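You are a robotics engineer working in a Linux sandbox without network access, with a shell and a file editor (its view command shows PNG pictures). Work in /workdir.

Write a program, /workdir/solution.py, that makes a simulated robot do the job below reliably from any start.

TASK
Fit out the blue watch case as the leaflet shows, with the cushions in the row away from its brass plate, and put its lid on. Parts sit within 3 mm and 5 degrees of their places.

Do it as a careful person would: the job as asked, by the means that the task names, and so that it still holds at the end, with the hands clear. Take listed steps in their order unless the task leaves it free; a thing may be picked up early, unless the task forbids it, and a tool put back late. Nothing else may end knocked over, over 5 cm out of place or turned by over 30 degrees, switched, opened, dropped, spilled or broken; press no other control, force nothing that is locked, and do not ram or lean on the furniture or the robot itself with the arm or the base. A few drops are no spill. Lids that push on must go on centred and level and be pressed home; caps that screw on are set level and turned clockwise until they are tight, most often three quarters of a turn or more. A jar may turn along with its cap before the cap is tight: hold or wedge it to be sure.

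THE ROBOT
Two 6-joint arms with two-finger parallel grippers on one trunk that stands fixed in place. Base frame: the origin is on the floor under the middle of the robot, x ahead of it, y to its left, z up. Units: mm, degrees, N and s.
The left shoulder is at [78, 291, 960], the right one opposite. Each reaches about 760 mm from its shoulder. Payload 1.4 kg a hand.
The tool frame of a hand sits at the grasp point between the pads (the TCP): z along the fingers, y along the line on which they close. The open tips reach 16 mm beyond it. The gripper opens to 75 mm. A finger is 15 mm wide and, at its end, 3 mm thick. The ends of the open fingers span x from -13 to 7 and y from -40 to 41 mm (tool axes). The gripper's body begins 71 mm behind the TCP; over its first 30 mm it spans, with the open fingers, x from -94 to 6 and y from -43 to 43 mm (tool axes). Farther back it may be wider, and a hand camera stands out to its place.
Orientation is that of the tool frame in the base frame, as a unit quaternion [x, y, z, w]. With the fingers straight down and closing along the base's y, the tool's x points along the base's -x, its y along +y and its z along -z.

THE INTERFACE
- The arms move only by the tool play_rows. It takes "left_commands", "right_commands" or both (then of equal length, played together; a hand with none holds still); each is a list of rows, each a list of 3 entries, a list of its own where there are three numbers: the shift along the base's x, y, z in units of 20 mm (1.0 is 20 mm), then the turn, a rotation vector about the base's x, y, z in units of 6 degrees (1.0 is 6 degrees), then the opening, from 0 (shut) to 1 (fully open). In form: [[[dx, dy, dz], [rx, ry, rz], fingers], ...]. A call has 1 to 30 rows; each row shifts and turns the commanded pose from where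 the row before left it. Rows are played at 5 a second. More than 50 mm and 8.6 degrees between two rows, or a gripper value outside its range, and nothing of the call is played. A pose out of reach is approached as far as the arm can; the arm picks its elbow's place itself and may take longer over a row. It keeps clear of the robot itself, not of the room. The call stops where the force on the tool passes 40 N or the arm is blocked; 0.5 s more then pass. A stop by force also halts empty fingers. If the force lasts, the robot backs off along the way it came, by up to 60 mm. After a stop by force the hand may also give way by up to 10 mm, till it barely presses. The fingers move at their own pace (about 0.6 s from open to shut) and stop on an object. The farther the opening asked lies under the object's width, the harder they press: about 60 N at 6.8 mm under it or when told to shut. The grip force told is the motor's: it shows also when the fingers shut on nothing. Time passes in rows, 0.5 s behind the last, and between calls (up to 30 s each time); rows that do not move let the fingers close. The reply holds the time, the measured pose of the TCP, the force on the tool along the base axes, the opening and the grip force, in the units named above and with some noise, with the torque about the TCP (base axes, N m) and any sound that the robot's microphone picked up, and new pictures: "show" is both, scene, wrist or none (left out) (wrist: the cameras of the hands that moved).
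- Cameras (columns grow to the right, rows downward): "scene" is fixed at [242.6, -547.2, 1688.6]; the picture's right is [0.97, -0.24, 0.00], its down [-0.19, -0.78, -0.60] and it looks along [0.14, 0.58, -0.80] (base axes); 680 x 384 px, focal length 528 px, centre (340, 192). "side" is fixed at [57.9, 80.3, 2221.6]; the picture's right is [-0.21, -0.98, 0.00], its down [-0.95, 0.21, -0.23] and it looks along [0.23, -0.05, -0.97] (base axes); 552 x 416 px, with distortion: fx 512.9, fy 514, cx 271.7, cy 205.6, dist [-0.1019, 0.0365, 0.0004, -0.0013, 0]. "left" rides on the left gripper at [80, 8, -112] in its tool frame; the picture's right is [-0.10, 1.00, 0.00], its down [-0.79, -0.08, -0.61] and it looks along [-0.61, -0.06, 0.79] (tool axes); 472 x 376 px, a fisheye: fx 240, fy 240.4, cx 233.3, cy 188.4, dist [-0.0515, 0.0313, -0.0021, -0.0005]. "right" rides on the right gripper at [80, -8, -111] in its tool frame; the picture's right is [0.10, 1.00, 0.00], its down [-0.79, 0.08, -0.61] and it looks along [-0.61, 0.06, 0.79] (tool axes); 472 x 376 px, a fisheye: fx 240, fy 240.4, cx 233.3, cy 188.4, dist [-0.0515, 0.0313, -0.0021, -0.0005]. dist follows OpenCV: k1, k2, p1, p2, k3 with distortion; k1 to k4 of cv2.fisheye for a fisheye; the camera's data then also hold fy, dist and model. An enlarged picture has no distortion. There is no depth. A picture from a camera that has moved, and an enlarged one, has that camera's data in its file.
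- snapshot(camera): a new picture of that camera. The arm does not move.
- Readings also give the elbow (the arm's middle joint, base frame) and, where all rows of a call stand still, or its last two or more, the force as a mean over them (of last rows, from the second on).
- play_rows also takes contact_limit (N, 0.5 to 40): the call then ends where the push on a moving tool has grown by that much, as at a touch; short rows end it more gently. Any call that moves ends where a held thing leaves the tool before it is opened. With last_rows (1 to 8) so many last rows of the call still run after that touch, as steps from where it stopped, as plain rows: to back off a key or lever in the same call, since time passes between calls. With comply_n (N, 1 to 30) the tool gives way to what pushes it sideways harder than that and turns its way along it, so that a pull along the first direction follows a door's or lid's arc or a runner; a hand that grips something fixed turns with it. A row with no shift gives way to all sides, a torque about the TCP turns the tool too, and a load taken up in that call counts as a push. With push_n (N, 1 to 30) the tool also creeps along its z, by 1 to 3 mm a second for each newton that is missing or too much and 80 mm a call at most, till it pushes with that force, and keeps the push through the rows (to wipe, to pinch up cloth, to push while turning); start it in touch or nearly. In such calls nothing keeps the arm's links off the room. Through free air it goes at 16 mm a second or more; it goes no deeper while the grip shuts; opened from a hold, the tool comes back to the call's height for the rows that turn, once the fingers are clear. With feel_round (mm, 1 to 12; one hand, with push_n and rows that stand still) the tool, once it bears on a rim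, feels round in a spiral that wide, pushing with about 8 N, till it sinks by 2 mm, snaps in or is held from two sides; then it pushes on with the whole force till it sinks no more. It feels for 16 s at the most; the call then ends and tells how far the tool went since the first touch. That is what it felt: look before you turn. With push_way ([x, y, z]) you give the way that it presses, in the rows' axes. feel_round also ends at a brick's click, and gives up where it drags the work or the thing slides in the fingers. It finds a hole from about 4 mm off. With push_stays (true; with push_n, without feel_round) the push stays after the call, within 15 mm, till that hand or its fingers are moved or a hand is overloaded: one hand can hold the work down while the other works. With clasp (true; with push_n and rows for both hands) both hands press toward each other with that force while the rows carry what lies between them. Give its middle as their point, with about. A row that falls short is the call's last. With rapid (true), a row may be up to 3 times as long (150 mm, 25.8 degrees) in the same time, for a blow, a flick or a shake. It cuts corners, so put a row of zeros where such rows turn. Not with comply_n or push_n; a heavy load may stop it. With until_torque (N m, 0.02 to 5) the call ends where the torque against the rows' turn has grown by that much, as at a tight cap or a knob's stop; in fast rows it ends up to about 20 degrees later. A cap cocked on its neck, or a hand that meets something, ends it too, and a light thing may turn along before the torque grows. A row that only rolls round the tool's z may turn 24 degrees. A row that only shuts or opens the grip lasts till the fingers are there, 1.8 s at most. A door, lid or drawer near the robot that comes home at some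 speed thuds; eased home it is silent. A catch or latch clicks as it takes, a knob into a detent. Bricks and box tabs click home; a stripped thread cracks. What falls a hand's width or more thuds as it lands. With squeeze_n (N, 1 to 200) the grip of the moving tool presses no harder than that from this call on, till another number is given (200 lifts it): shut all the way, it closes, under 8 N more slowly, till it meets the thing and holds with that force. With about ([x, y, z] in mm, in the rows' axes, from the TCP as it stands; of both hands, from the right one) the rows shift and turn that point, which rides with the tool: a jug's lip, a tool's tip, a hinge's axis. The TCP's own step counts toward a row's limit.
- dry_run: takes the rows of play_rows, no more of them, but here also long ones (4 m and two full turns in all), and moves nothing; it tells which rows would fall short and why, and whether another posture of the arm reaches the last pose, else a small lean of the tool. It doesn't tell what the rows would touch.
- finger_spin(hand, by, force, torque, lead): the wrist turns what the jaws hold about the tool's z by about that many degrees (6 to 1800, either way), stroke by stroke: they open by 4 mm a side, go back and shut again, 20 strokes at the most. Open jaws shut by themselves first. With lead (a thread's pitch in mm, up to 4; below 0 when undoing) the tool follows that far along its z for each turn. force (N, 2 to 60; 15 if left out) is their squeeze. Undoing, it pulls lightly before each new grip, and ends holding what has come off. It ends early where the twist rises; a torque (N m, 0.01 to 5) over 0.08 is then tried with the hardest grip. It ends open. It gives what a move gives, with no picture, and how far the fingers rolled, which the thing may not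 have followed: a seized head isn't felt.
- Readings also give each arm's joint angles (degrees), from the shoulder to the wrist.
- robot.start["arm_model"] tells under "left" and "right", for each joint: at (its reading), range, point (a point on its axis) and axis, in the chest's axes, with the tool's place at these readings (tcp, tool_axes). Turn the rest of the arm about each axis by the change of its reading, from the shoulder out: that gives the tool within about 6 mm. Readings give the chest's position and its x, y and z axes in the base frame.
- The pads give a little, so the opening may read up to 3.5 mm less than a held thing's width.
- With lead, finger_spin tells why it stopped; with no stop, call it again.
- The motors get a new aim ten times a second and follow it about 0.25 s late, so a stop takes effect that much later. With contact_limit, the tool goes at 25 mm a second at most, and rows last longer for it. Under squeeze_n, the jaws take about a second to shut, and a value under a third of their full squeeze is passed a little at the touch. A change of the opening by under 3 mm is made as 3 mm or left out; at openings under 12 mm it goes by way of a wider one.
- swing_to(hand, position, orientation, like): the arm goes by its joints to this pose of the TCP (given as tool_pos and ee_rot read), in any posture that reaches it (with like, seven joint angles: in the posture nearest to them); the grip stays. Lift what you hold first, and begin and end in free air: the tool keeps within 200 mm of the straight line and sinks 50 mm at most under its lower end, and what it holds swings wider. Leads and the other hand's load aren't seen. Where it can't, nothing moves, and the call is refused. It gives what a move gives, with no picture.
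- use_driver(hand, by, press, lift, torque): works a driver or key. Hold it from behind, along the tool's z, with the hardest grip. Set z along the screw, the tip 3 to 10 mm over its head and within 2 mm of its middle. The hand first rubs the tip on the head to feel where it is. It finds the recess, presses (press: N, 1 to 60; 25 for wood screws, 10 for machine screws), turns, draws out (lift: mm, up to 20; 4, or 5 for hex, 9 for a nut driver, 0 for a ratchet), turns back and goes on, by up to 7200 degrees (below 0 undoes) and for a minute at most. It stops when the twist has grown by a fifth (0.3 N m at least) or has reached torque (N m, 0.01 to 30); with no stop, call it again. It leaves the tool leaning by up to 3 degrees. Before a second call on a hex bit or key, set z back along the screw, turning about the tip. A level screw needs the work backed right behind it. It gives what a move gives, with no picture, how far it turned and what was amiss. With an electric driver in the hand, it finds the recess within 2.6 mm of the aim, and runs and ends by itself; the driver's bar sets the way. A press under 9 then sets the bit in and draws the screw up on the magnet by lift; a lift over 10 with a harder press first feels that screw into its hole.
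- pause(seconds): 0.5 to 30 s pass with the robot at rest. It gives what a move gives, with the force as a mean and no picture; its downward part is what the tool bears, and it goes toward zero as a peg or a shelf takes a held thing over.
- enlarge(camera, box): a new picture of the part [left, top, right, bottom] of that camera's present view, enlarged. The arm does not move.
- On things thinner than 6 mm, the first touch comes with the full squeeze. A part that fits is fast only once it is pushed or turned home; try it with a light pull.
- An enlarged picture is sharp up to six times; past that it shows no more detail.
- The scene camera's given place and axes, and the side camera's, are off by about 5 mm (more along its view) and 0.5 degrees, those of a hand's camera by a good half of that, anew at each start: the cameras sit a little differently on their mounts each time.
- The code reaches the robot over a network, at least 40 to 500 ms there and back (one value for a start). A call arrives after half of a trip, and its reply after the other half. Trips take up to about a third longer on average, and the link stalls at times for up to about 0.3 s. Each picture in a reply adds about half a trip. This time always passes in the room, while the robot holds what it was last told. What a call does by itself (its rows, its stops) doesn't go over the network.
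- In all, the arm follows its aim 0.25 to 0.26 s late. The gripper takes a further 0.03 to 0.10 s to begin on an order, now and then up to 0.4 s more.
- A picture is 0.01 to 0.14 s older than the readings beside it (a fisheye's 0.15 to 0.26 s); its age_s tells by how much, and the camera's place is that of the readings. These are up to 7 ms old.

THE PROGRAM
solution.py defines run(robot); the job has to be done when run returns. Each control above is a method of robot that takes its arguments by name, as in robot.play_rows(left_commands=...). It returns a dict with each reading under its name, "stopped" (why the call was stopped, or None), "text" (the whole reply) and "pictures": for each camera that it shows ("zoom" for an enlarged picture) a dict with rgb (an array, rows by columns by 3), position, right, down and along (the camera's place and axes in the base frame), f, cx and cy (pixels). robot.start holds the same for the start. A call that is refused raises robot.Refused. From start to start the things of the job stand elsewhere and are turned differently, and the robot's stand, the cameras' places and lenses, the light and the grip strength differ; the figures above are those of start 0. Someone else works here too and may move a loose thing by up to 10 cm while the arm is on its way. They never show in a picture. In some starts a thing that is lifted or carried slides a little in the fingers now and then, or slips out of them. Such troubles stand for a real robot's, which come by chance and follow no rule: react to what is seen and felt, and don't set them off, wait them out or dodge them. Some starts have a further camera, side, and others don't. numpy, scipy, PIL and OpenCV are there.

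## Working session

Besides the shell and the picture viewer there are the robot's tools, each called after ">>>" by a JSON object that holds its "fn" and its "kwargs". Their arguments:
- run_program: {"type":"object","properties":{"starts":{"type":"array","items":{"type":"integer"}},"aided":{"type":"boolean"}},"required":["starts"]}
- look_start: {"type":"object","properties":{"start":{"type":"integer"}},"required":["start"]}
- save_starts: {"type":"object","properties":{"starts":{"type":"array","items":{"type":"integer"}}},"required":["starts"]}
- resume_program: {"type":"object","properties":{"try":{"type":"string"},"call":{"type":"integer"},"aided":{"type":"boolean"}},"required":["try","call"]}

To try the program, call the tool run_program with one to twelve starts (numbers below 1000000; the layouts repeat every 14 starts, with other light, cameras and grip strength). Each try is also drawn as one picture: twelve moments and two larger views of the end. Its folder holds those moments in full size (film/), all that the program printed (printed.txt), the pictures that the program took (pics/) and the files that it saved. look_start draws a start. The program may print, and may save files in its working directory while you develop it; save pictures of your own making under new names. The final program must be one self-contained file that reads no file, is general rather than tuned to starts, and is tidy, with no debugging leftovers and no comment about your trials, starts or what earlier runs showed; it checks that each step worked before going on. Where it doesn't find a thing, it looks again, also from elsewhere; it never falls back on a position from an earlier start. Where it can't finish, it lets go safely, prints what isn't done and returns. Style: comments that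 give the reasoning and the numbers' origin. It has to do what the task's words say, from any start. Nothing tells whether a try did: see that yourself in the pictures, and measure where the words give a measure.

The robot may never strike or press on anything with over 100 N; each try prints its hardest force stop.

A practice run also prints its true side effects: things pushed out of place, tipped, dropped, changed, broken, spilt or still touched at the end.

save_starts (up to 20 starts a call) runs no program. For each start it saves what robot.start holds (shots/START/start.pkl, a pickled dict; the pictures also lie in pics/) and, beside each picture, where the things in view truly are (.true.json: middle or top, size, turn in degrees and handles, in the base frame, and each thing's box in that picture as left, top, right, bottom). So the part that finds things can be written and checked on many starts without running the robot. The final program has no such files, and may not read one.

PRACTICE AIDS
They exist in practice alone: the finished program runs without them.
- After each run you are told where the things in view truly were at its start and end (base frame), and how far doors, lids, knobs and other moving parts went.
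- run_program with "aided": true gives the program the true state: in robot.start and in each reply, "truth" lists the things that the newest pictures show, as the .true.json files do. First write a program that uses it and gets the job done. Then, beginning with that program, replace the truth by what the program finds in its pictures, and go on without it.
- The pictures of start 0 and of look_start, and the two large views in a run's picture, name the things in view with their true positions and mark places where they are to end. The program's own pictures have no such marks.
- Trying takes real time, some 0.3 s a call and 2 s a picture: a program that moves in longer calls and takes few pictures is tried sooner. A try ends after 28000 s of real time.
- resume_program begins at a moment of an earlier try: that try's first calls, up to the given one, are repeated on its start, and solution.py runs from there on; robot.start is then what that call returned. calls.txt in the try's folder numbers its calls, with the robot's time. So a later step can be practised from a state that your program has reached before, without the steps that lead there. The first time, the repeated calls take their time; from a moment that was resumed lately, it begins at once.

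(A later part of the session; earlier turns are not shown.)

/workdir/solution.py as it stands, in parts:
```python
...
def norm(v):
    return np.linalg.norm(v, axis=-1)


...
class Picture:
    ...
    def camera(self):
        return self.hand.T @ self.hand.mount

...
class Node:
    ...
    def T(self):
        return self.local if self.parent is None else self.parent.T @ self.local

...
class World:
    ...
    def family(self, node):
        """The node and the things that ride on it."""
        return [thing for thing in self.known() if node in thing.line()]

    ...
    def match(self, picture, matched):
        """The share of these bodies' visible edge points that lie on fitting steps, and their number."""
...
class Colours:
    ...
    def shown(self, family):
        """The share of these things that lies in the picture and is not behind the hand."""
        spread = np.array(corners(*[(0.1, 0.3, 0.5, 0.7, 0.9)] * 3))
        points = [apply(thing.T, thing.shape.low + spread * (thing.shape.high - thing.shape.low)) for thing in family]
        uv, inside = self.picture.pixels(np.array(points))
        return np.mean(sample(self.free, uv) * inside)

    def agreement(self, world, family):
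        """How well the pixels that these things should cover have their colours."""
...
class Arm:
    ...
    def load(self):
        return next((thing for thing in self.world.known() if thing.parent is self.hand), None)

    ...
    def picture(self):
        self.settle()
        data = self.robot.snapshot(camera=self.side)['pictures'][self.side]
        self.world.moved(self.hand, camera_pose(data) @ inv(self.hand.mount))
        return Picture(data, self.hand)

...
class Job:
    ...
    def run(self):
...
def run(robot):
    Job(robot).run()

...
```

View /workdir/v/m1.png

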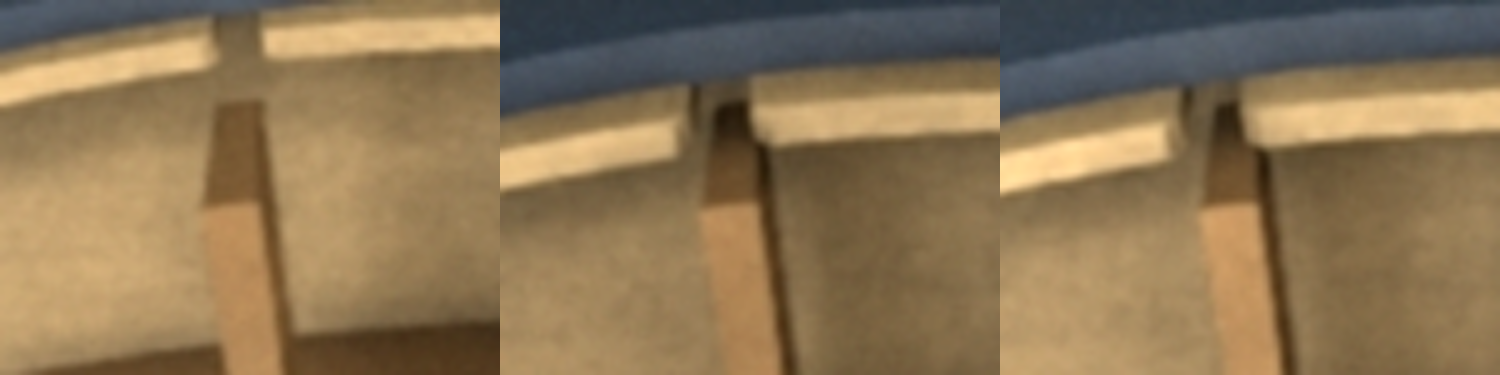

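View /workdir/runs/018_start11/film.png

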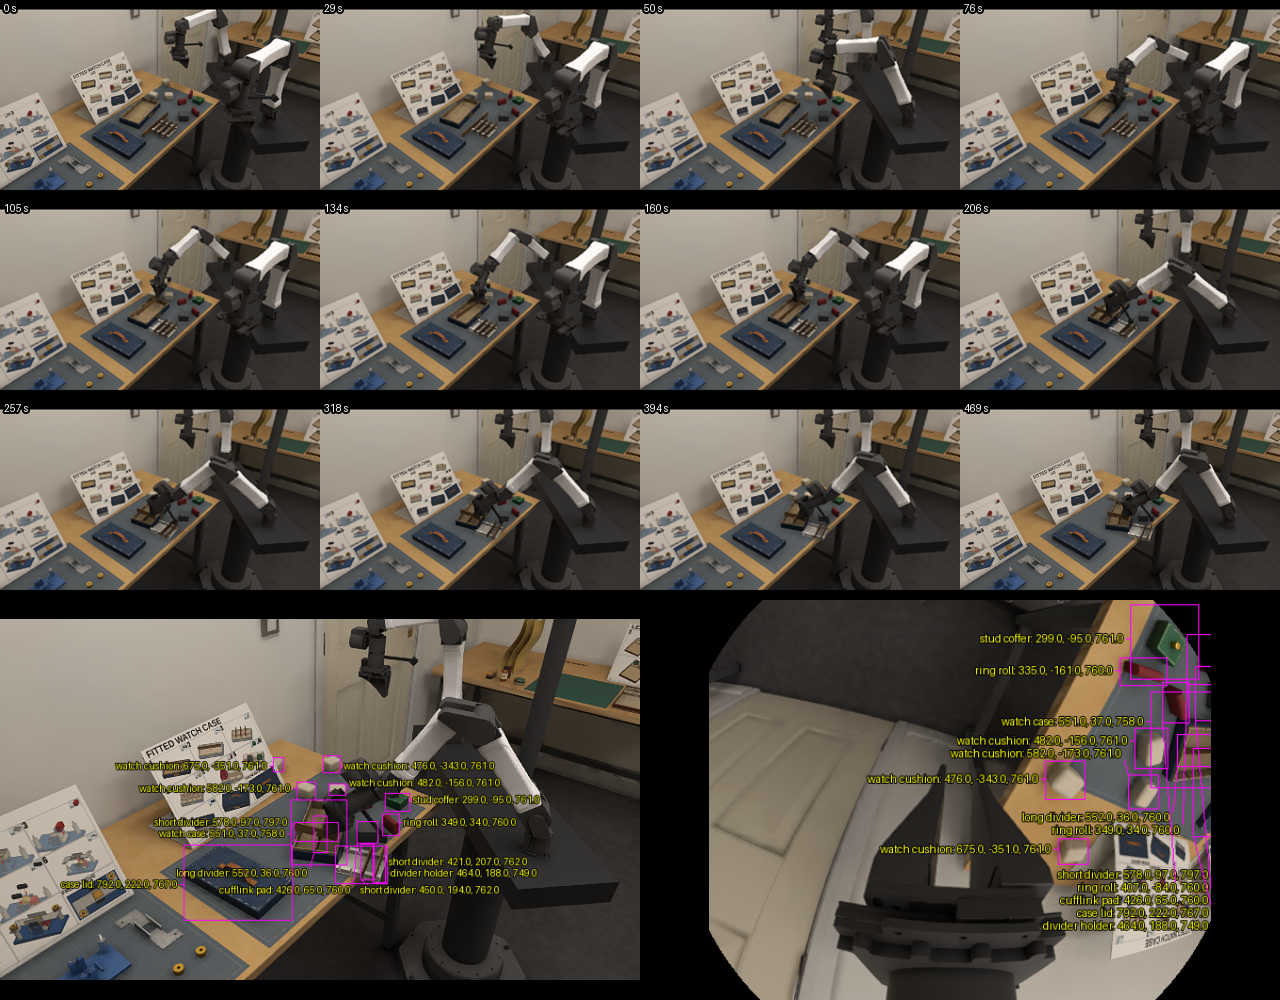

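```bash
cd /workdir && ls shots | tr '\n' ' '; ls shots/11 shots/11/pics; for f in t18.py t19.py t20.py t21.py t22.py; do echo "## $f"; head -c 1500 $f; done; cat dv.py | head -60
```

```text
0 1 10 11 12 13 14 15 16 17 18 19 2 20 21 22 23 24 25 26 27 3 39 4 5 53 6 7 8 9 shots/11:
pics
start.pkl

shots/11/pics:
000_left.json
000_left.png
000_left.true.json
000_right.json
000_right.png
000_right.true.json
000_scene.json
000_scene.png
000_scene.true.json
000_side.json
000_side.png
000_side.true.json
## t18.py
from t16 import *
np.set_printoptions(precision=2)
for run in sys.argv[1:]:
  s=int(run.split('start')[1]); C=pickle.load(open(f'runs/{run}/calls.pkl','rb')); st=pickle.load(open(f'shots/{s}/start.pkl','rb'))
  contact={int(l.split()[0]) for l in open(f'runs/{run}/dbg.txt') if ' in 4 ' in l or ' down ' in l}
  for side in ('left','right'):
    cmd=toolT(st,side); H=Hand(side,cmd,cmd); rows=[]
    for n,name,kw,r in C:
        if side+'_commands' in kw:
            qs=[ik(side,cmd)]
            for a,b,g in kw[side+'_commands']:
                cmd=nudged(cmd,np.r_[np.array(a)*20,np.array(b)*6]); qs.append(ik(side,cmd))
            qs=np.array(qs); R=toolT(r,side)
            if n in contact or abs(qs[-1]-qs[0]).max()<0.01: continue
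            # last direction with at least 1.2 deg of run
            sg=np.zeros(6)
            for j in range(6):
                d=qs[-1,j]-qs[::-1,j]; k=np.flatnonzero(abs(d)>1.2)
                if len(k) and (d[:k[0]]*np.sign(d[k[0]])>-0.05).all(): sg[j]=np.sign(d[k[0]])
            points, axes = (np.stack(np.broadcast_arrays(*each), -2) for each in posture(side, R)[:2])
            load = dot(np.cross(apply(R, np.array([[-44, 0, -110]])) - points, -UP), axes) / 300
            rows.append((sg,qs[-1]-ik(side,R),load))
    if len(rows)<12: continue
    sg,lag,load=map(np.array,zip(*rows))
    for j in range(6):
        m=sg[:,j]!=0; A=np.c_[sg[m,j],sg[m,j]*abs(load[m,j]),np.ones(m.sum()),load[m,j]] if j==1 else np.c_[sg[m,j],np.ones(m.sum())]## t19.py
from t16 import *
np.set_printoptions(precision=2)
run='010_start5'; side='left'
C=pickle.load(open(f'runs/{run}/calls.pkl','rb'))
D=[]
for n,name,kw,r in C:
    if name=='snapshot': continue
    q=np.array(r[side+'_joint angles'])[[0,1,3,4,5,6]]; k=ik(side,toolT(r,side)); D.append(np.r_[q,k])
D=np.array(D)
for j in range(6):
    A=np.c_[D[:,j],np.ones(len(D))]; x=np.linalg.lstsq(A,D[:,6+j],rcond=None)[0]; print(j,x,(D[:,6+j]-A@x).std().round(3))
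## t20.py
import pickle,sys,re,numpy as np
from scipy.spatial.transform import Rotation as R
np.set_printoptions(precision=2,suppress=True,linewidth=200)
run,side,a,b=sys.argv[1],sys.argv[2],int(sys.argv[3]),int(sys.argv[4])
C=pickle.load(open(f'runs/{run}/calls.pkl','rb'))
L={}
for l in open(f'runs/{run}/dbg.txt'):
    w=l.split()
    if w and w[0].isdigit(): L.setdefault(int(w[0]),[]).append(re.sub(r' +',' ',' '.join(w[2:]))[:62])
for n,name,kw,r in C:
    if a<=n<=b and name=='play_rows':
        M=R.from_quat(r[side+'_ee_rot']).as_matrix()
        F=np.array(r.get(side+'_mean force',r[side+'_ft_force'])); T=np.array(r[side+'_torque'])
        print(n,'z',r[side+'_tool_pos'][2],'Fz %.1f Fy %.1f'%(F[2],F@M[:,1]),'Ty %.2f Tz %.2f'%(T@M[:,1],T[2]),L.get(n,[''])[0])
## t21.py
import sys,pickle,itertools; sys.path.insert(0,'src')
from world import *
np.set_printoptions(precision=1,suppress=True,linewidth=220)
for run in sys.argv[1:]:
    base,out,tan,log=pickle.load(open(f'runs/{run}/id.pkl','rb'))
    B=np.array([out,tan,UP]); print('##',run)
    for (tag),g in itertools.groupby(log,key=lambda l:l[0] if l[0] not in('jump','dither','zero') else 'd'):
        g=list(g)
        E=np.array([B@(l[2][:3,3]-base[:3,3]-l[1][:3]) for l in g])
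        print(tag)
        for k,n in enumerate('rtz'): print('  ',n,' '.join('%4.1f'%x for x in E[:,k]))
## t22.py
import sys,pickle,itertools,numpy as np
np.set_printoptions(precision=2,suppress=True,linewidth=220)
for run in sys.argv[1:]:
    C=[c for c in pickle.load(open(f'runs/{run}/calls.pkl','rb')) if c[1]=='play_rows'][-143:]
    base,out,tan,log=pickle.load(open(f'runs/{run}/id.pkl','rb'))
    C=C[-len(log):]
    for tag,g in itertools.groupby(zip(log,C),key=lambda l:l[0][0][:2] if l[0][0] not in('jump','dither','zero') else 'd'):
        g=list(g)
        F=np.array([c[3]['left_ft_force'] for l,c in g]); T=np.array([c[3]['left_torque'] for l,c in g])
        print(run,tag,len(g),'F',F.mean(0),F.std(0),'T',T.mean(0),T.std(0))
        if tag=='z8': print('   Fz',F[:,2])
        M=[c[3]['left_mean force'] for l,c in g if 'left_mean force' in c[3]]
        if M: print('   mean',np.array(M)[:,2])
import sys; sys.path.insert(0,'/workdir/src')
import pickle, json, glob, time
from plan import *
from ut import mont
np.set_printoptions(precision=2, suppress=True, linewidth=200)
def draw(W,pic,matched=None,scale=2,r=None):
    im=cv2.resize(pic.rgb[...,::-1].astype(np.uint8),None,fx=scale,fy=scale,interpolation=cv2.INTER_CUBIC)
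    B=W.bodies(pic.hand); L=Lines(pic,B,matched or B[:-1])
    if len(L.uv):
        L.scan(3); pl,w=L.nearest(np.zeros(len(L.uv)),1.5)
        for uv,p,ww in zip(L.uv,pl,w):
            c=(0,255,0) if ww>0.25 and abs(p)<0.6 else (0,255,255) if ww>0.25 and abs(p)<1.2 else (0,0,255)
            cv2.circle(im,tuple(np.rint(((uv+.5)*scale-.5)*16).astype(int)),int(16*r if r else 7*scale),c,-1,cv2.LINE_AA,4)
    return im
def toolT(l,h): return pose(l[h+'_tool_pos'],Rotation.from_quat(l[h+'_ee_rot']).as_matrix())
KIND={'watch case':'case','long divider':'long divider','short divider':'short divider','watch cushion':'cushion','ring roll':'roll','cufflink pad':'pad','stud coffer':'coffer','case lid':'lid','divider holder':'holder'}
def truth(s):
    seen={}
    for k in (s%14,s%14+14):
      for f in glob.glob(f'/workdir/shots/{k}/pics/*.true.json'):
        for t in json.load(open(f))['things']:
            if t['name'] in KIND and not any(n==t['name'] and norm(np.array(c)-t['centre'])<5 for n,c in seen): seen[(t['name'],tuple(t['centre']))]=t
    out=[(KIND[t['name']],pose(t['centre'][:2]+[t['foot_top_z'][0]],yaw=t['yaw'])) for k,t in sorted(seen.items())]
    if not any(k=='holder' for k,_ in out):
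        T=[T for k,T in out if k=='long divider'][0]; out.append(('holder',T@pose([0,-48,-8])))
    return out
def mkhands(start):
    H=[Hand(h,toolT(start,h),camera_pose(start['pictures'][h])) for h in ('left','right')]
    for h in H: h.set_gap(start[h.kind+'_finger_gap'])
    return H
```

```bash
cd /workdir && cat src/vis.py | sed -n 1,190p; cat build.py; cat runs/018_start3/pics/003_left.json; sed -n 1,12p runs/018_start3/calls.txt; ls runs
```

```text
from shapes import *
# ------------------------------------------------------------------------------------------------
# Seeing: the edges of the shapes are matched to colour steps in a hand camera's picture
# ------------------------------------------------------------------------------------------------

# Colours are compared as logarithms, so that exposure and colour cast drop out of a step. The
# features are brightness and two hues; hue counts for more, as shadows change brightness.
TO_FEATURES = np.array([[1 / 3, 1 / 3, 1 / 3], [1.2, 0, -1.2], [-1.0, 2.0, -1.0]], np.float32).T
LIT = 0.3       # faces whose normal points up by more than this count as level
DARK = 12.0     # added before the logarithm, or the grain would swamp the hue of dark pixels


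def features(rgb):
    return np.log(np.asarray(rgb, np.float32) + DARK) @ TO_FEATURES


def expected_colour(paint, normals):
    """The light comes from above: upright faces are less than half as bright as level ones."""
    shade = np.where(normals[:, 2] > LIT, 1.0, 0.46)
    return features(np.array(list(COLOURS.values()))[paint] * shade[:, None])


def sample(image, uv):
    uv = np.asarray(uv, np.float32)
    return cv2.remap(image, uv[..., 0], uv[..., 1], cv2.INTER_LINEAR, borderMode=cv2.BORDER_REPLICATE)


def camera_pose(data):
    axes = np.array([data['right'], data['down'], data['along']]).T
    return pose(data['position'], Rotation.from_matrix(axes).as_matrix())


class Picture:
    """A fisheye picture, and the hand whose camera took it."""

    def __init__(self, data, hand):
        self.hand = hand
        self.rgb = np.asarray(data['rgb'], np.float32)
        self.size = np.array(self.rgb.shape[1::-1])
        self.focal = np.array([data['f'], data['fy']])
        self.middle = np.array([data['cx'], data['cy']]) - 0.5      # counted from the first pixel's middle
        self.lens = np.r_[data['dist'][::-1], 1]

    @property
    def camera(self):
        return self.hand.T @ self.hand.mount

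    def pixels(self, points):
        """Where points of the base frame show, and whether they are in the picture at all."""
        local = apply(inv(self.camera), points)
        off = norm(local[..., :2]) + 1e-9
        angle = np.arctan2(off, local[..., 2])
        uv = self.middle + self.focal * local[..., :2] * (angle * np.polyval(self.lens, angle ** 2) / off)[..., None]
        in_circle = angle < 1.0     # the lens's image circle ends at about 60 degrees
        return uv, in_circle & (uv > 3).all(-1) & (uv < self.size - 4).all(-1)

    def rays(self, uv):
        xy = (uv - self.middle) / self.focal
        angle = radius = norm(xy) + 1e-9
        for _ in range(6):
            angle = radius / np.polyval(self.lens, angle ** 2)
        return np.c_[xy * (np.sin(angle) / radius)[:, None], np.cos(angle)] @ self.camera[:3, :3].T


def cast(eye, rays, bodies):
    """What each ray meets first: how far off, which body (-1 for none), its paint and its normal."""
    depth = (TABLE_Z + MAT - 0.01 - eye[2]) / np.minimum(rays[:, 2], -1e-3)
    owner, paint, normal = np.full(len(rays), -1), np.zeros(len(rays), int), np.tile(UP, (len(rays), 1))
    for index, body in enumerate(bodies):
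        T = body.T
        origin, ways = apply(inv(T), eye), rays @ T[:3, :3]
        for solid in body.shape.solids:
            to = solid.centre - origin
            tangent = to @ to - solid.radius ** 2
            near = np.flatnonzero(ways @ to > (np.sqrt(tangent) if tangent > 0 else -np.inf))
            if not len(near):
                continue
            rate = ways[near] @ solid.planes[:, :3].T
            t = -(solid.planes[:, :3] @ origin + solid.planes[:, 3]) / np.where(abs(rate) < 1e-9, 1e-9, rate)
            entries = np.where(rate <= -1e-9, t, -np.inf)
            enter, leave = entries.max(1), np.where(rate > -1e-9, t, np.inf).min(1)
            hit = (enter < leave) & (enter > 0) & (enter < depth[near])
            found = near[hit]
            depth[found], owner[found], paint[found] = enter[hit], index, solid.paint
            normal[found] = solid.planes[entries[hit].argmax(1), :3] @ T[:3, :3].T
    return depth, owner, paint, normal


def edge_points(picture, body):
    """Points on those edges of a body that could show, with their directions and how crisp they are."""
    edges, T = body.shape.edges, body.T
    eye = apply(inv(T), picture.camera[:3, 3])
    facing = np.einsum('ekj,ej->ek', edges[:, 2:], eye - edges[:, 0]) > 0
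    outline = facing[:, 0] != facing[:, 1]
    crease = dot(edges[:, 2], edges[:, 3]) < 0.75
    lit = edges[:, 2:] @ T[2, :3] > LIT         # on a rounded face the light fades about here
    chosen = outline | facing.all(1) & (crease | (lit[:, 0] != lit[:, 1]))
    a, b = edges[chosen, 0], edges[chosen, 1]
    length = np.arccos(np.clip(dot(unit(a - eye), unit(b - eye)), -1, 1)) * picture.focal[0]
    ends = np.cumsum(length)
    at = np.arange(1.0, ends[-1], np.clip(ends[-1] / 80, 2.5, 5))       # every few pixels
    which = np.searchsorted(ends, at)
    X = b[which] + ((ends[which] - at) / length[which])[:, None] * (a - b)[which]
    return apply(T, X), unit(b - a)[which] @ T[:3, :3].T, np.where(outline | crease, 1, 0.3)[chosen][which]


class Lines:
    """Short search lines across the visible edges of the matched bodies."""

    def __init__(self, picture, bodies, matched):
        self.picture = picture
        parts = [edge_points(picture, body) for body in matched]
        owner = np.repeat([bodies.index(body) for body in matched], [len(part[0]) for part in parts])
        X, way, crisp = map(np.concatenate, zip(*parts))
        X[:, 2] = np.where(abs(X[:, 2] - TABLE_Z) < MAT, TABLE_Z + MAT, X[:, 2])
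        uv, inside = picture.pixels(X)
        owner, X, way, crisp, uv = (each[inside] for each in (owner, X, way, crisp, uv))
        slope = np.stack([picture.pixels(X + 0.05 * axis)[0] - uv for axis in np.eye(3)], 2) / 0.05
        along = unit(np.einsum('nij,nj->ni', slope, way))
        across = along[:, ::-1] * [1, -1]

        # Five rays for each point: is it hidden, what lies on its two sides, is another edge close by?
        eye, offsets = picture.camera[:3, 3], np.array([-2.4, -0.4, 0, 0.4, 2.4])
        spots = uv[:, None] + offsets[:, None] * across[:, None]
        depth, met, paint, normal = cast(eye, picture.rays(spots.reshape(-1, 2)), bodies)
        depth, met = depth.reshape(-1, 5), met.reshape(-1, 5)
        colour = expected_colour(paint, normal).reshape(-1, 5, 3)
        own = norm(colour[:, 3] - colour[:, 1])
        other = norm(colour[:, 0] - colour[:, 1]) + norm(colour[:, 4] - colour[:, 3])
        keep = ((depth[:, 2] > norm(X - eye) - 0.4) & (met[:, [1, 3]] == owner[:, None]).any(1)
                & (own > 0.12) & (norm(colour[:, 4] - colour[:, 0]) > 0.12))
        self.owner, self.X, self.uv = owner[keep], X[keep], uv[keep]
        self.along, self.across = along[keep], across[keep]
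        self.colour, self.bare = colour[keep][:, [0, 4]], met[keep][:, [0, 4]] < 0
        self.gradient = np.einsum('ni,nij->nj', across, slope)[keep]
        self.clean = (crisp * np.minimum(own / 0.5, 1) / (1 + (2.0 * other / (own + 0.1)) ** 2))[keep]

    def jacobian(self, T):
        """Pixels across each edge for a twist of its points about the origin of T."""
        return np.c_[self.gradient, np.cross(self.X - T[:3, 3], self.gradient) * np.pi / 180]

    def scan(self, reach):
        """Score each pixel along the lines: does the colour step there as it should at that edge?"""
        self.reach = int(reach) + 2
        steps = np.arange(-self.reach - 3, self.reach + 4.0)
        spots = self.uv[:, None] + steps[:, None] * self.across[:, None]
        rgb = np.mean([sample(self.picture.rgb, spots + k * self.along[:, None]) for k in (-1.6, -0.8, 0, 0.8, 1.6)], 0)
        step = gaussian_filter1d(features(rgb), 1.0, axis=1, order=1)[:, 3:-3] * 3.3
        size = norm(step)
        self.score = np.zeros(size.shape)
        for ground in ('mat', 'wood', 'paper'):     # what no shape covers is one of these
            sides = np.where(self.bare[..., None], features(COLOURS[ground]), self.colour)
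            wanted = sides[:, 1] - sides[:, 0]
            along = np.maximum(dot(step, unit(wanted)[:, None]), 0)
            full = np.clip(0.45 * norm(wanted), 0.12, 0.4)[:, None]
            self.score = np.maximum(self.score, along / (size + 0.02) * np.minimum(along / full, 1))
        # A step's place is taken from the plain pixel values, in which the blur is symmetric.
        # Where only the hue should step, shadows would mislead, so the hue alone counts.
        wanted = self.colour[:, 1] - self.colour[:, 0]
        hue = dot(gaussian_filter1d(features(rgb)[..., 1:], 1.0, axis=1, order=1), wanted[:, None, 1:])
        by_hue = (abs(wanted[:, :1]) < 0.2) & (norm(wanted[:, 1:])[:, None] > 0.25)
        plain = np.where(by_hue, abs(hue) * 100, norm(gaussian_filter1d(rgb, 0.8, axis=1, order=1)))
        left, mid, right = plain[:, 2:-4], plain[:, 3:-3], plain[:, 4:-2]
        self.peak = (mid > left) & (mid >= right)
        self.place = steps[3:-3] + np.clip(0.5 * (left - right) / np.minimum(left - 2 * mid + right, -1e-6), -0.5, 0.5)

    def nearest(self, shift, spread):
        """For each line the best step near the given shift: its place and its score."""
        worth = self.peak * self.score * np.exp(-0.5 * ((self.place - shift[:, None]) / spread) ** 2)
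        best, rows = worth.argmax(1), np.arange(len(worth))
        return self.place[rows, best], self.score[rows, best] * (worth[rows, best] > 0.02)

    def search(self, J, rng):
        """The unknowns (of unit spread) that put most edges on steps, by sampling ever more narrowly."""
        some = rng.permutation(len(J))[:300]
        score, J = self.score[some], J[some]
        mean = best = np.zeros(J.shape[1])
        cover, starts = np.eye(J.shape[1]) * 1.5, np.arange(len(J)) * score.shape[1]
        for _ in range(6):
            width = np.sqrt(np.mean(dot(J @ cover, J)))
            soft = gaussian_filter1d(score, np.clip(0.2 * width, 0.6, 3.0), axis=1, mode='constant')
            soft[:, [0, -1]] = 0
            soft /= max(np.percentile(soft.max(1), 80), 1e-3)
            trial = np.vstack([best, rng.multivariate_normal(mean, cover, 200 * J.shape[1])])
            index = np.clip(np.rint(trial @ J.T).astype(int) + self.reach, 0, score.shape[1] - 1)
            merit = soft.ravel()[index + starts].mean(1) - 0.004 * dot(trial, trial)
            elite = trial[np.argsort(-merit)[:25]]
            best, mean = elite[0], elite[:12].mean(0)
            cover = 1.3 * np.cov(elite.T) + 0.03 * cover
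        return best
"""build.py final | build.py dev [stop=N] [resume=path]"""
import sys, re
mods = ['geo', 'shapes', 'kin', 'vis', 'world', 'find', 'plan', 'arm', 'fit', 'job']
parts = [re.sub(r'^from \w+ import \*\n', '', open(f'/workdir/src/{m}.py').read(), flags=re.M).strip('\n') for m in mods]
text = '\n\n\n'.join(parts) + '\n'
opt = dict(a.split('=') for a in sys.argv[2:])
if sys.argv[1] == 'final':
    text = re.sub(r'^ *dbg\w*\(.*\n', '', text, flags=re.M)
else:
    text += f"\nSKIP = [{opt.get('skip', '')}]\nSTOP_AFTER = {opt.get('stop')}\nRESUME = {('/workdir/' + opt['resume']) if 'resume' in opt else None!r}\n" + open('/workdir/devwrap.py').read()
    if 'exp' in opt: text += open('/workdir/' + opt['exp']).read()
compile(text, 'solution.py', 'exec')
open('/workdir/solution.py', 'w').write(text)
print(len(text.split('\n')), 'lines')
{"position": [257.6, 267.3, 1083.6], "right": [0.0963, 0.9953, -0.0016], "down": [0.7912, -0.0756, 0.6069], "along": [0.604, -0.0598, -0.7947], "f": 240.0, "cx": 233.3, "cy": 188.4, "fy": 240.4, "dist": [-0.0515, 0.0313, -0.0021, -0.0005], "model": "fisheye", "age_s": 0.201}1 2.0 s play_rows
2 3.1 s pause
3 3.1 s snapshot
4 11.0 s play_rows
5 12.0 s pause
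6 12.1 s snapshot
7 16.5 s play_rows
8 19.5 s play_rows
9 20.5 s pause
10 20.6 s snapshot
11 23.2 s play_rows
12 24.2 s pause
002_start4
003_start4
004_start0
004_start11
004_start5
004_start9
005_start4
006_start4
008_start4
009_start101
009_start103
009_start105
009_start107
009_start109
009_start111
010_start0
010_start4
010_start5
010_start9
011_start0
011_start5
012_start0
012_start12
012_start4
012_start9
013_start0
013_start4
013_start5
013_start9
014_start2
014_start4
014_start5
014_start9
015_start2
015_start4
015_start5
015_start9
016_start0
016_start4
017_start2
017_start4
017_start5
017_start9
018_start1
018_start11
018_start3
018_start6
```

```bash
cd /workdir && cat > replay.py <<'E'
"""Replays a recorded try through its own solution.py (or another), with hooks."""
import sys,os,pickle,glob,json,types,copy,cv2,numpy as np
class Fake:
    Refused=RuntimeError
    def __init__(s,d):
        s.C=pickle.load(open(d+'/calls.pkl','rb')); s.i=0
        s.pics=[f for f in sorted(glob.glob(d+'/pics/*.png'),key=lambda f:int(os.path.basename(f).split('_')[0])) if not os.path.basename(f).startswith('000')]
        st=int(d.split('start')[-1]); f=f'/workdir/shots/{st}/start.pkl'
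        s.start=pickle.load(open(f if os.path.exists(f) else f'/workdir/shots/{st%14}/start.pkl','rb'))
        if os.path.exists(d+'/start.pkl'): s.start=pickle.load(open(d+'/start.pkl','rb'))
    def __getattr__(s,name):
        def call(**kw):
            if s.i>=len(s.C): raise SystemExit
            n,nm,k,r=s.C[s.i]; s.i+=1
            if nm!=name: print('diverged at',n,nm,name); raise SystemExit
            r=dict(r)
            if name=='snapshot':
                f=s.pics.pop(0); j=json.load(open(f[:-4]+'.json')); j['rgb']=cv2.imread(f)[...,::-1].copy(); r['pictures']={kw['camera']:j}
            return r
        return call
def module(path):
    os.makedirs('/tmp/rp%d'%os.getpid(),exist_ok=True); os.chdir('/tmp/rp%d'%os.getpid())
    m=types.ModuleType('sol'); sys.modules['sol']=m; exec(compile(open(path).read(),path,'exec'),m.__dict__); m.dbg_look=lambda *a:None
    return m
E
cat > t23.py <<'E'
from replay import *
d='/workdir/runs/'+sys.argv[1]; m=module(d+'/solution.py'); out=[]
orig=m.Job.confirm
def confirm(s,thing):
    W=s.world; fam=W.family(thing); shown=s.colours.shown(fam); share,count=W.match(s.picture,fam)
    if shown>=0.5 and count>=15:
        st=copy.deepcopy(W.rng); ag=s.colours.agreement(W,fam); W.rng=st
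        v=s.picture.camera[:3,3]-thing.T[:3,3]; sg=thing.sightings; T=thing.T[:3,3].copy()
        orig(s,thing)
        out.append((sys.argv[1],m._R.n,thing.kind,sg,round(m.norm(v)),round(np.degrees(np.arcsin(v[2]/m.norm(v)))),round(float(shown),2),round(float(share),2),round(count),round(float(ag),2),thing.local is None,T.round().tolist()))
m.Job.confirm=confirm
m.run(Fake(d)); pickle.dump(out,open(f'/workdir/v/conf_{sys.argv[1]}.pkl','wb')); print(sys.argv[1],len(out),m._R.n)
E
(for r in 018_start1 018_start3 018_start6 018_start11 017_start2 017_start4 017_start5 017_start9; do echo $r; done) | OMP_NUM_THREADS=1 timeout 560 xargs -P2 -n1 python3 t23.py 2>&1 | cut -c1-200 | grep -v "^ "
```

```text
8_start3/solution.py", line 1619, in run
sol.Trouble: the short divider would not go in

018_start3 134 211
ts = [edge_points(picture, body) for body in matched]
ValueError: matmul: Input operand 0 does not have enough dimensions (has 0, gufunc core with signature (n?,k),(k,m?)->(n?,m?) requires 1)

018_start1 231 341
ts = [edge_points(picture, body) for body in matched]
ValueError: matmul: Input operand 0 does not have enough dimensions (has 0, gufunc core with signature (n?,k),(k,m?)->(n?,m?) requires 1)

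018_start6 183 311
art11/solution.py", line 1619, in run
sol.Trouble: the short divider would not go in

018_start11 127 263
Traceback (most recent call last):
sol.Trouble: the lid would not come level

017_start4 331 789
Traceback (most recent call last):
sol.Trouble: the lid would not come level

017_start2 422 761
Traceback (most recent call last):
sol.Trouble: the pad would not come level

017_start5 354 664
41, in let_go
sol.Trouble: stopped in row 1 (left hand): the force on the tool passed its limit at 40 N (the readings are from after the stop); the commanded pose is now the measured one

017_start9 412 742
```

```bash
cd /workdir && python3 - <<'E'
import pickle,glob,numpy as np
A=[x for f in sorted(glob.glob('v/conf_*.pkl')) for x in pickle.load(open(f,'rb'))]
print(len(A))
for x in A:
    if x[10] or (x[7]<0.45 and x[6]>0.7): print(*x)
print()
for k in sorted({x[2] for x in A}):
    B=np.array([x[4:10] for x in A if x[2]==k and x[6]>0.7 and x[3]>0],float)
    near=(B[:,0]<400)&(B[:,1]>25)
    print(k,len(B),near.sum(),'share',np.percentile(B[near,3],[0,2,10,50]).round(2),'agree',np.percentile(B[near,5],[0,2,10,50]).round(2),'| far share',np.percentile(B[~near,3],[0,10,50]).round(2) if (~near).any() else '', 'agree',np.percentile(B[~near,5],[0,10,50]).round(2) if (~near).any() else '')
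E
```

```text
2194
017_start2 7 case 0 426 54 0.99 0.42 131 0.58 True [603.0, 174.0, 740.0]
017_start2 21 coffer 0 337 83 1.0 0.41 73 0.64 True [337.0, -251.0, 740.0]
017_start4 494 roll 40 392 22 1.0 0.01 37 0.1 True [570.0, 9.0, 740.0]
017_start9 20 coffer 0 336 79 1.0 0.18 45 0.65 True [365.0, -252.0, 740.0]
018_start1 6 case 0 440 51 0.93 0.38 140 0.57 True [633.0, 192.0, 740.0]
018_start1 10 cushion 0 454 49 1.0 0.31 28 0.43 True [323.0, 122.0, 740.0]
018_start1 16 coffer 1 317 82 0.88 0.19 46 0.68 True [360.0, -107.0, 740.0]
018_start1 251 case 29 184 47 0.9 0.32 539 0.66 False [509.0, 152.0, 740.0]
018_start1 341 case 34 211 48 0.99 0.27 670 0.56 True [501.0, 149.0, 741.0]
018_start11 11 coffer 0 353 77 1.0 0.4 72 0.61 True [297.0, -99.0, 740.0]
018_start11 132 case 19 207 25 1.0 0.18 428 0.17 False [614.0, -0.0, 740.0]
018_start11 153 case 20 208 24 1.0 0.33 381 0.18 False [602.0, 7.0, 740.0]
018_start11 166 cushion 10 349 10 1.0 0.39 24 0.89 True [580.0, -171.0, 740.0]
018_start11 174 case 21 207 24 1.0 0.31 395 0.6 False [594.0, 12.0, 740.0]
018_start11 194 case 22 206 25 1.0 0.29 409 0.59 False [585.0, 17.0, 740.0]
018_start11 215 case 23 208 23 1.0 0.34 376 0.59 False [577.0, 22.0, 741.0]
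018_start11 228 holder 18 124 28 0.85 0.09 210 0.18 True [548.0, 158.0, 739.0]
018_start3 16 coffer 2 316 77 1.0 0.37 45 0.66 True [395.0, -46.0, 740.0]
018_start3 117 cushion 3 534 13 1.0 0.37 19 0.8 True [696.0, -177.0, 740.0]
018_start3 146 case 20 196 50 0.97 0.16 473 0.7 False [514.0, 188.0, 740.0]
018_start6 17 coffer 1 326 69 1.0 0.4 63 0.55 True [432.0, -115.0, 740.0]
018_start6 20 pad 0 332 81 1.0 0.63 30 0.67 True [341.0, -244.0, 740.0]
018_start6 260 cushion 4 163 43 0.98 0.15 24 0.69 True [522.0, -120.0, 740.0]
018_start6 260 cushion 5 164 43 0.98 0.24 26 0.58 True [522.0, -120.0, 739.0]
018_start6 311 case 33 204 49 0.99 0.24 663 0.66 True [542.0, 127.0, 740.0]

case 406 322 share [0.16 0.73 0.83 0.89] agree [0.29 0.48 0.59 0.68] | far share [0.18 0.74 0.84] agree [0.17 0.48 0.61]
coffer 89 62 share [0.19 0.38 0.69 0.88] agree [0.23 0.35 0.45 0.56] | far share [0.49 0.7  0.89] agree [0.21 0.33 0.47]
cushion 466 148 share [0.15 0.65 0.78 0.89] agree [0.14 0.53 0.68 0.8 ] | far share [0.37 0.71 0.87] agree [0.03 0.57 0.75]
holder 200 161 share [0.09 0.77 0.8  0.87] agree [0.18 0.44 0.57 0.75] | far share [0.67 0.8  0.86] agree [0.32 0.54 0.75]
lid 90 41 share [0.74 0.74 0.78 0.84] agree [0.55 0.57 0.62 0.72] | far share [0.68 0.81 0.89] agree [0.15 0.43 0.57]
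pad 171 105 share [0.59 0.64 0.8  0.92] agree [0.03 0.13 0.44 0.68] | far share [0.64 0.9  0.96] agree [0.01 0.38 0.56]
roll 450 185 share [0.6  0.77 0.88 0.98] agree [0.21 0.32 0.55 0.74] | far share [0.01 0.87 0.97] agree [0.1  0.6  0.71]
```

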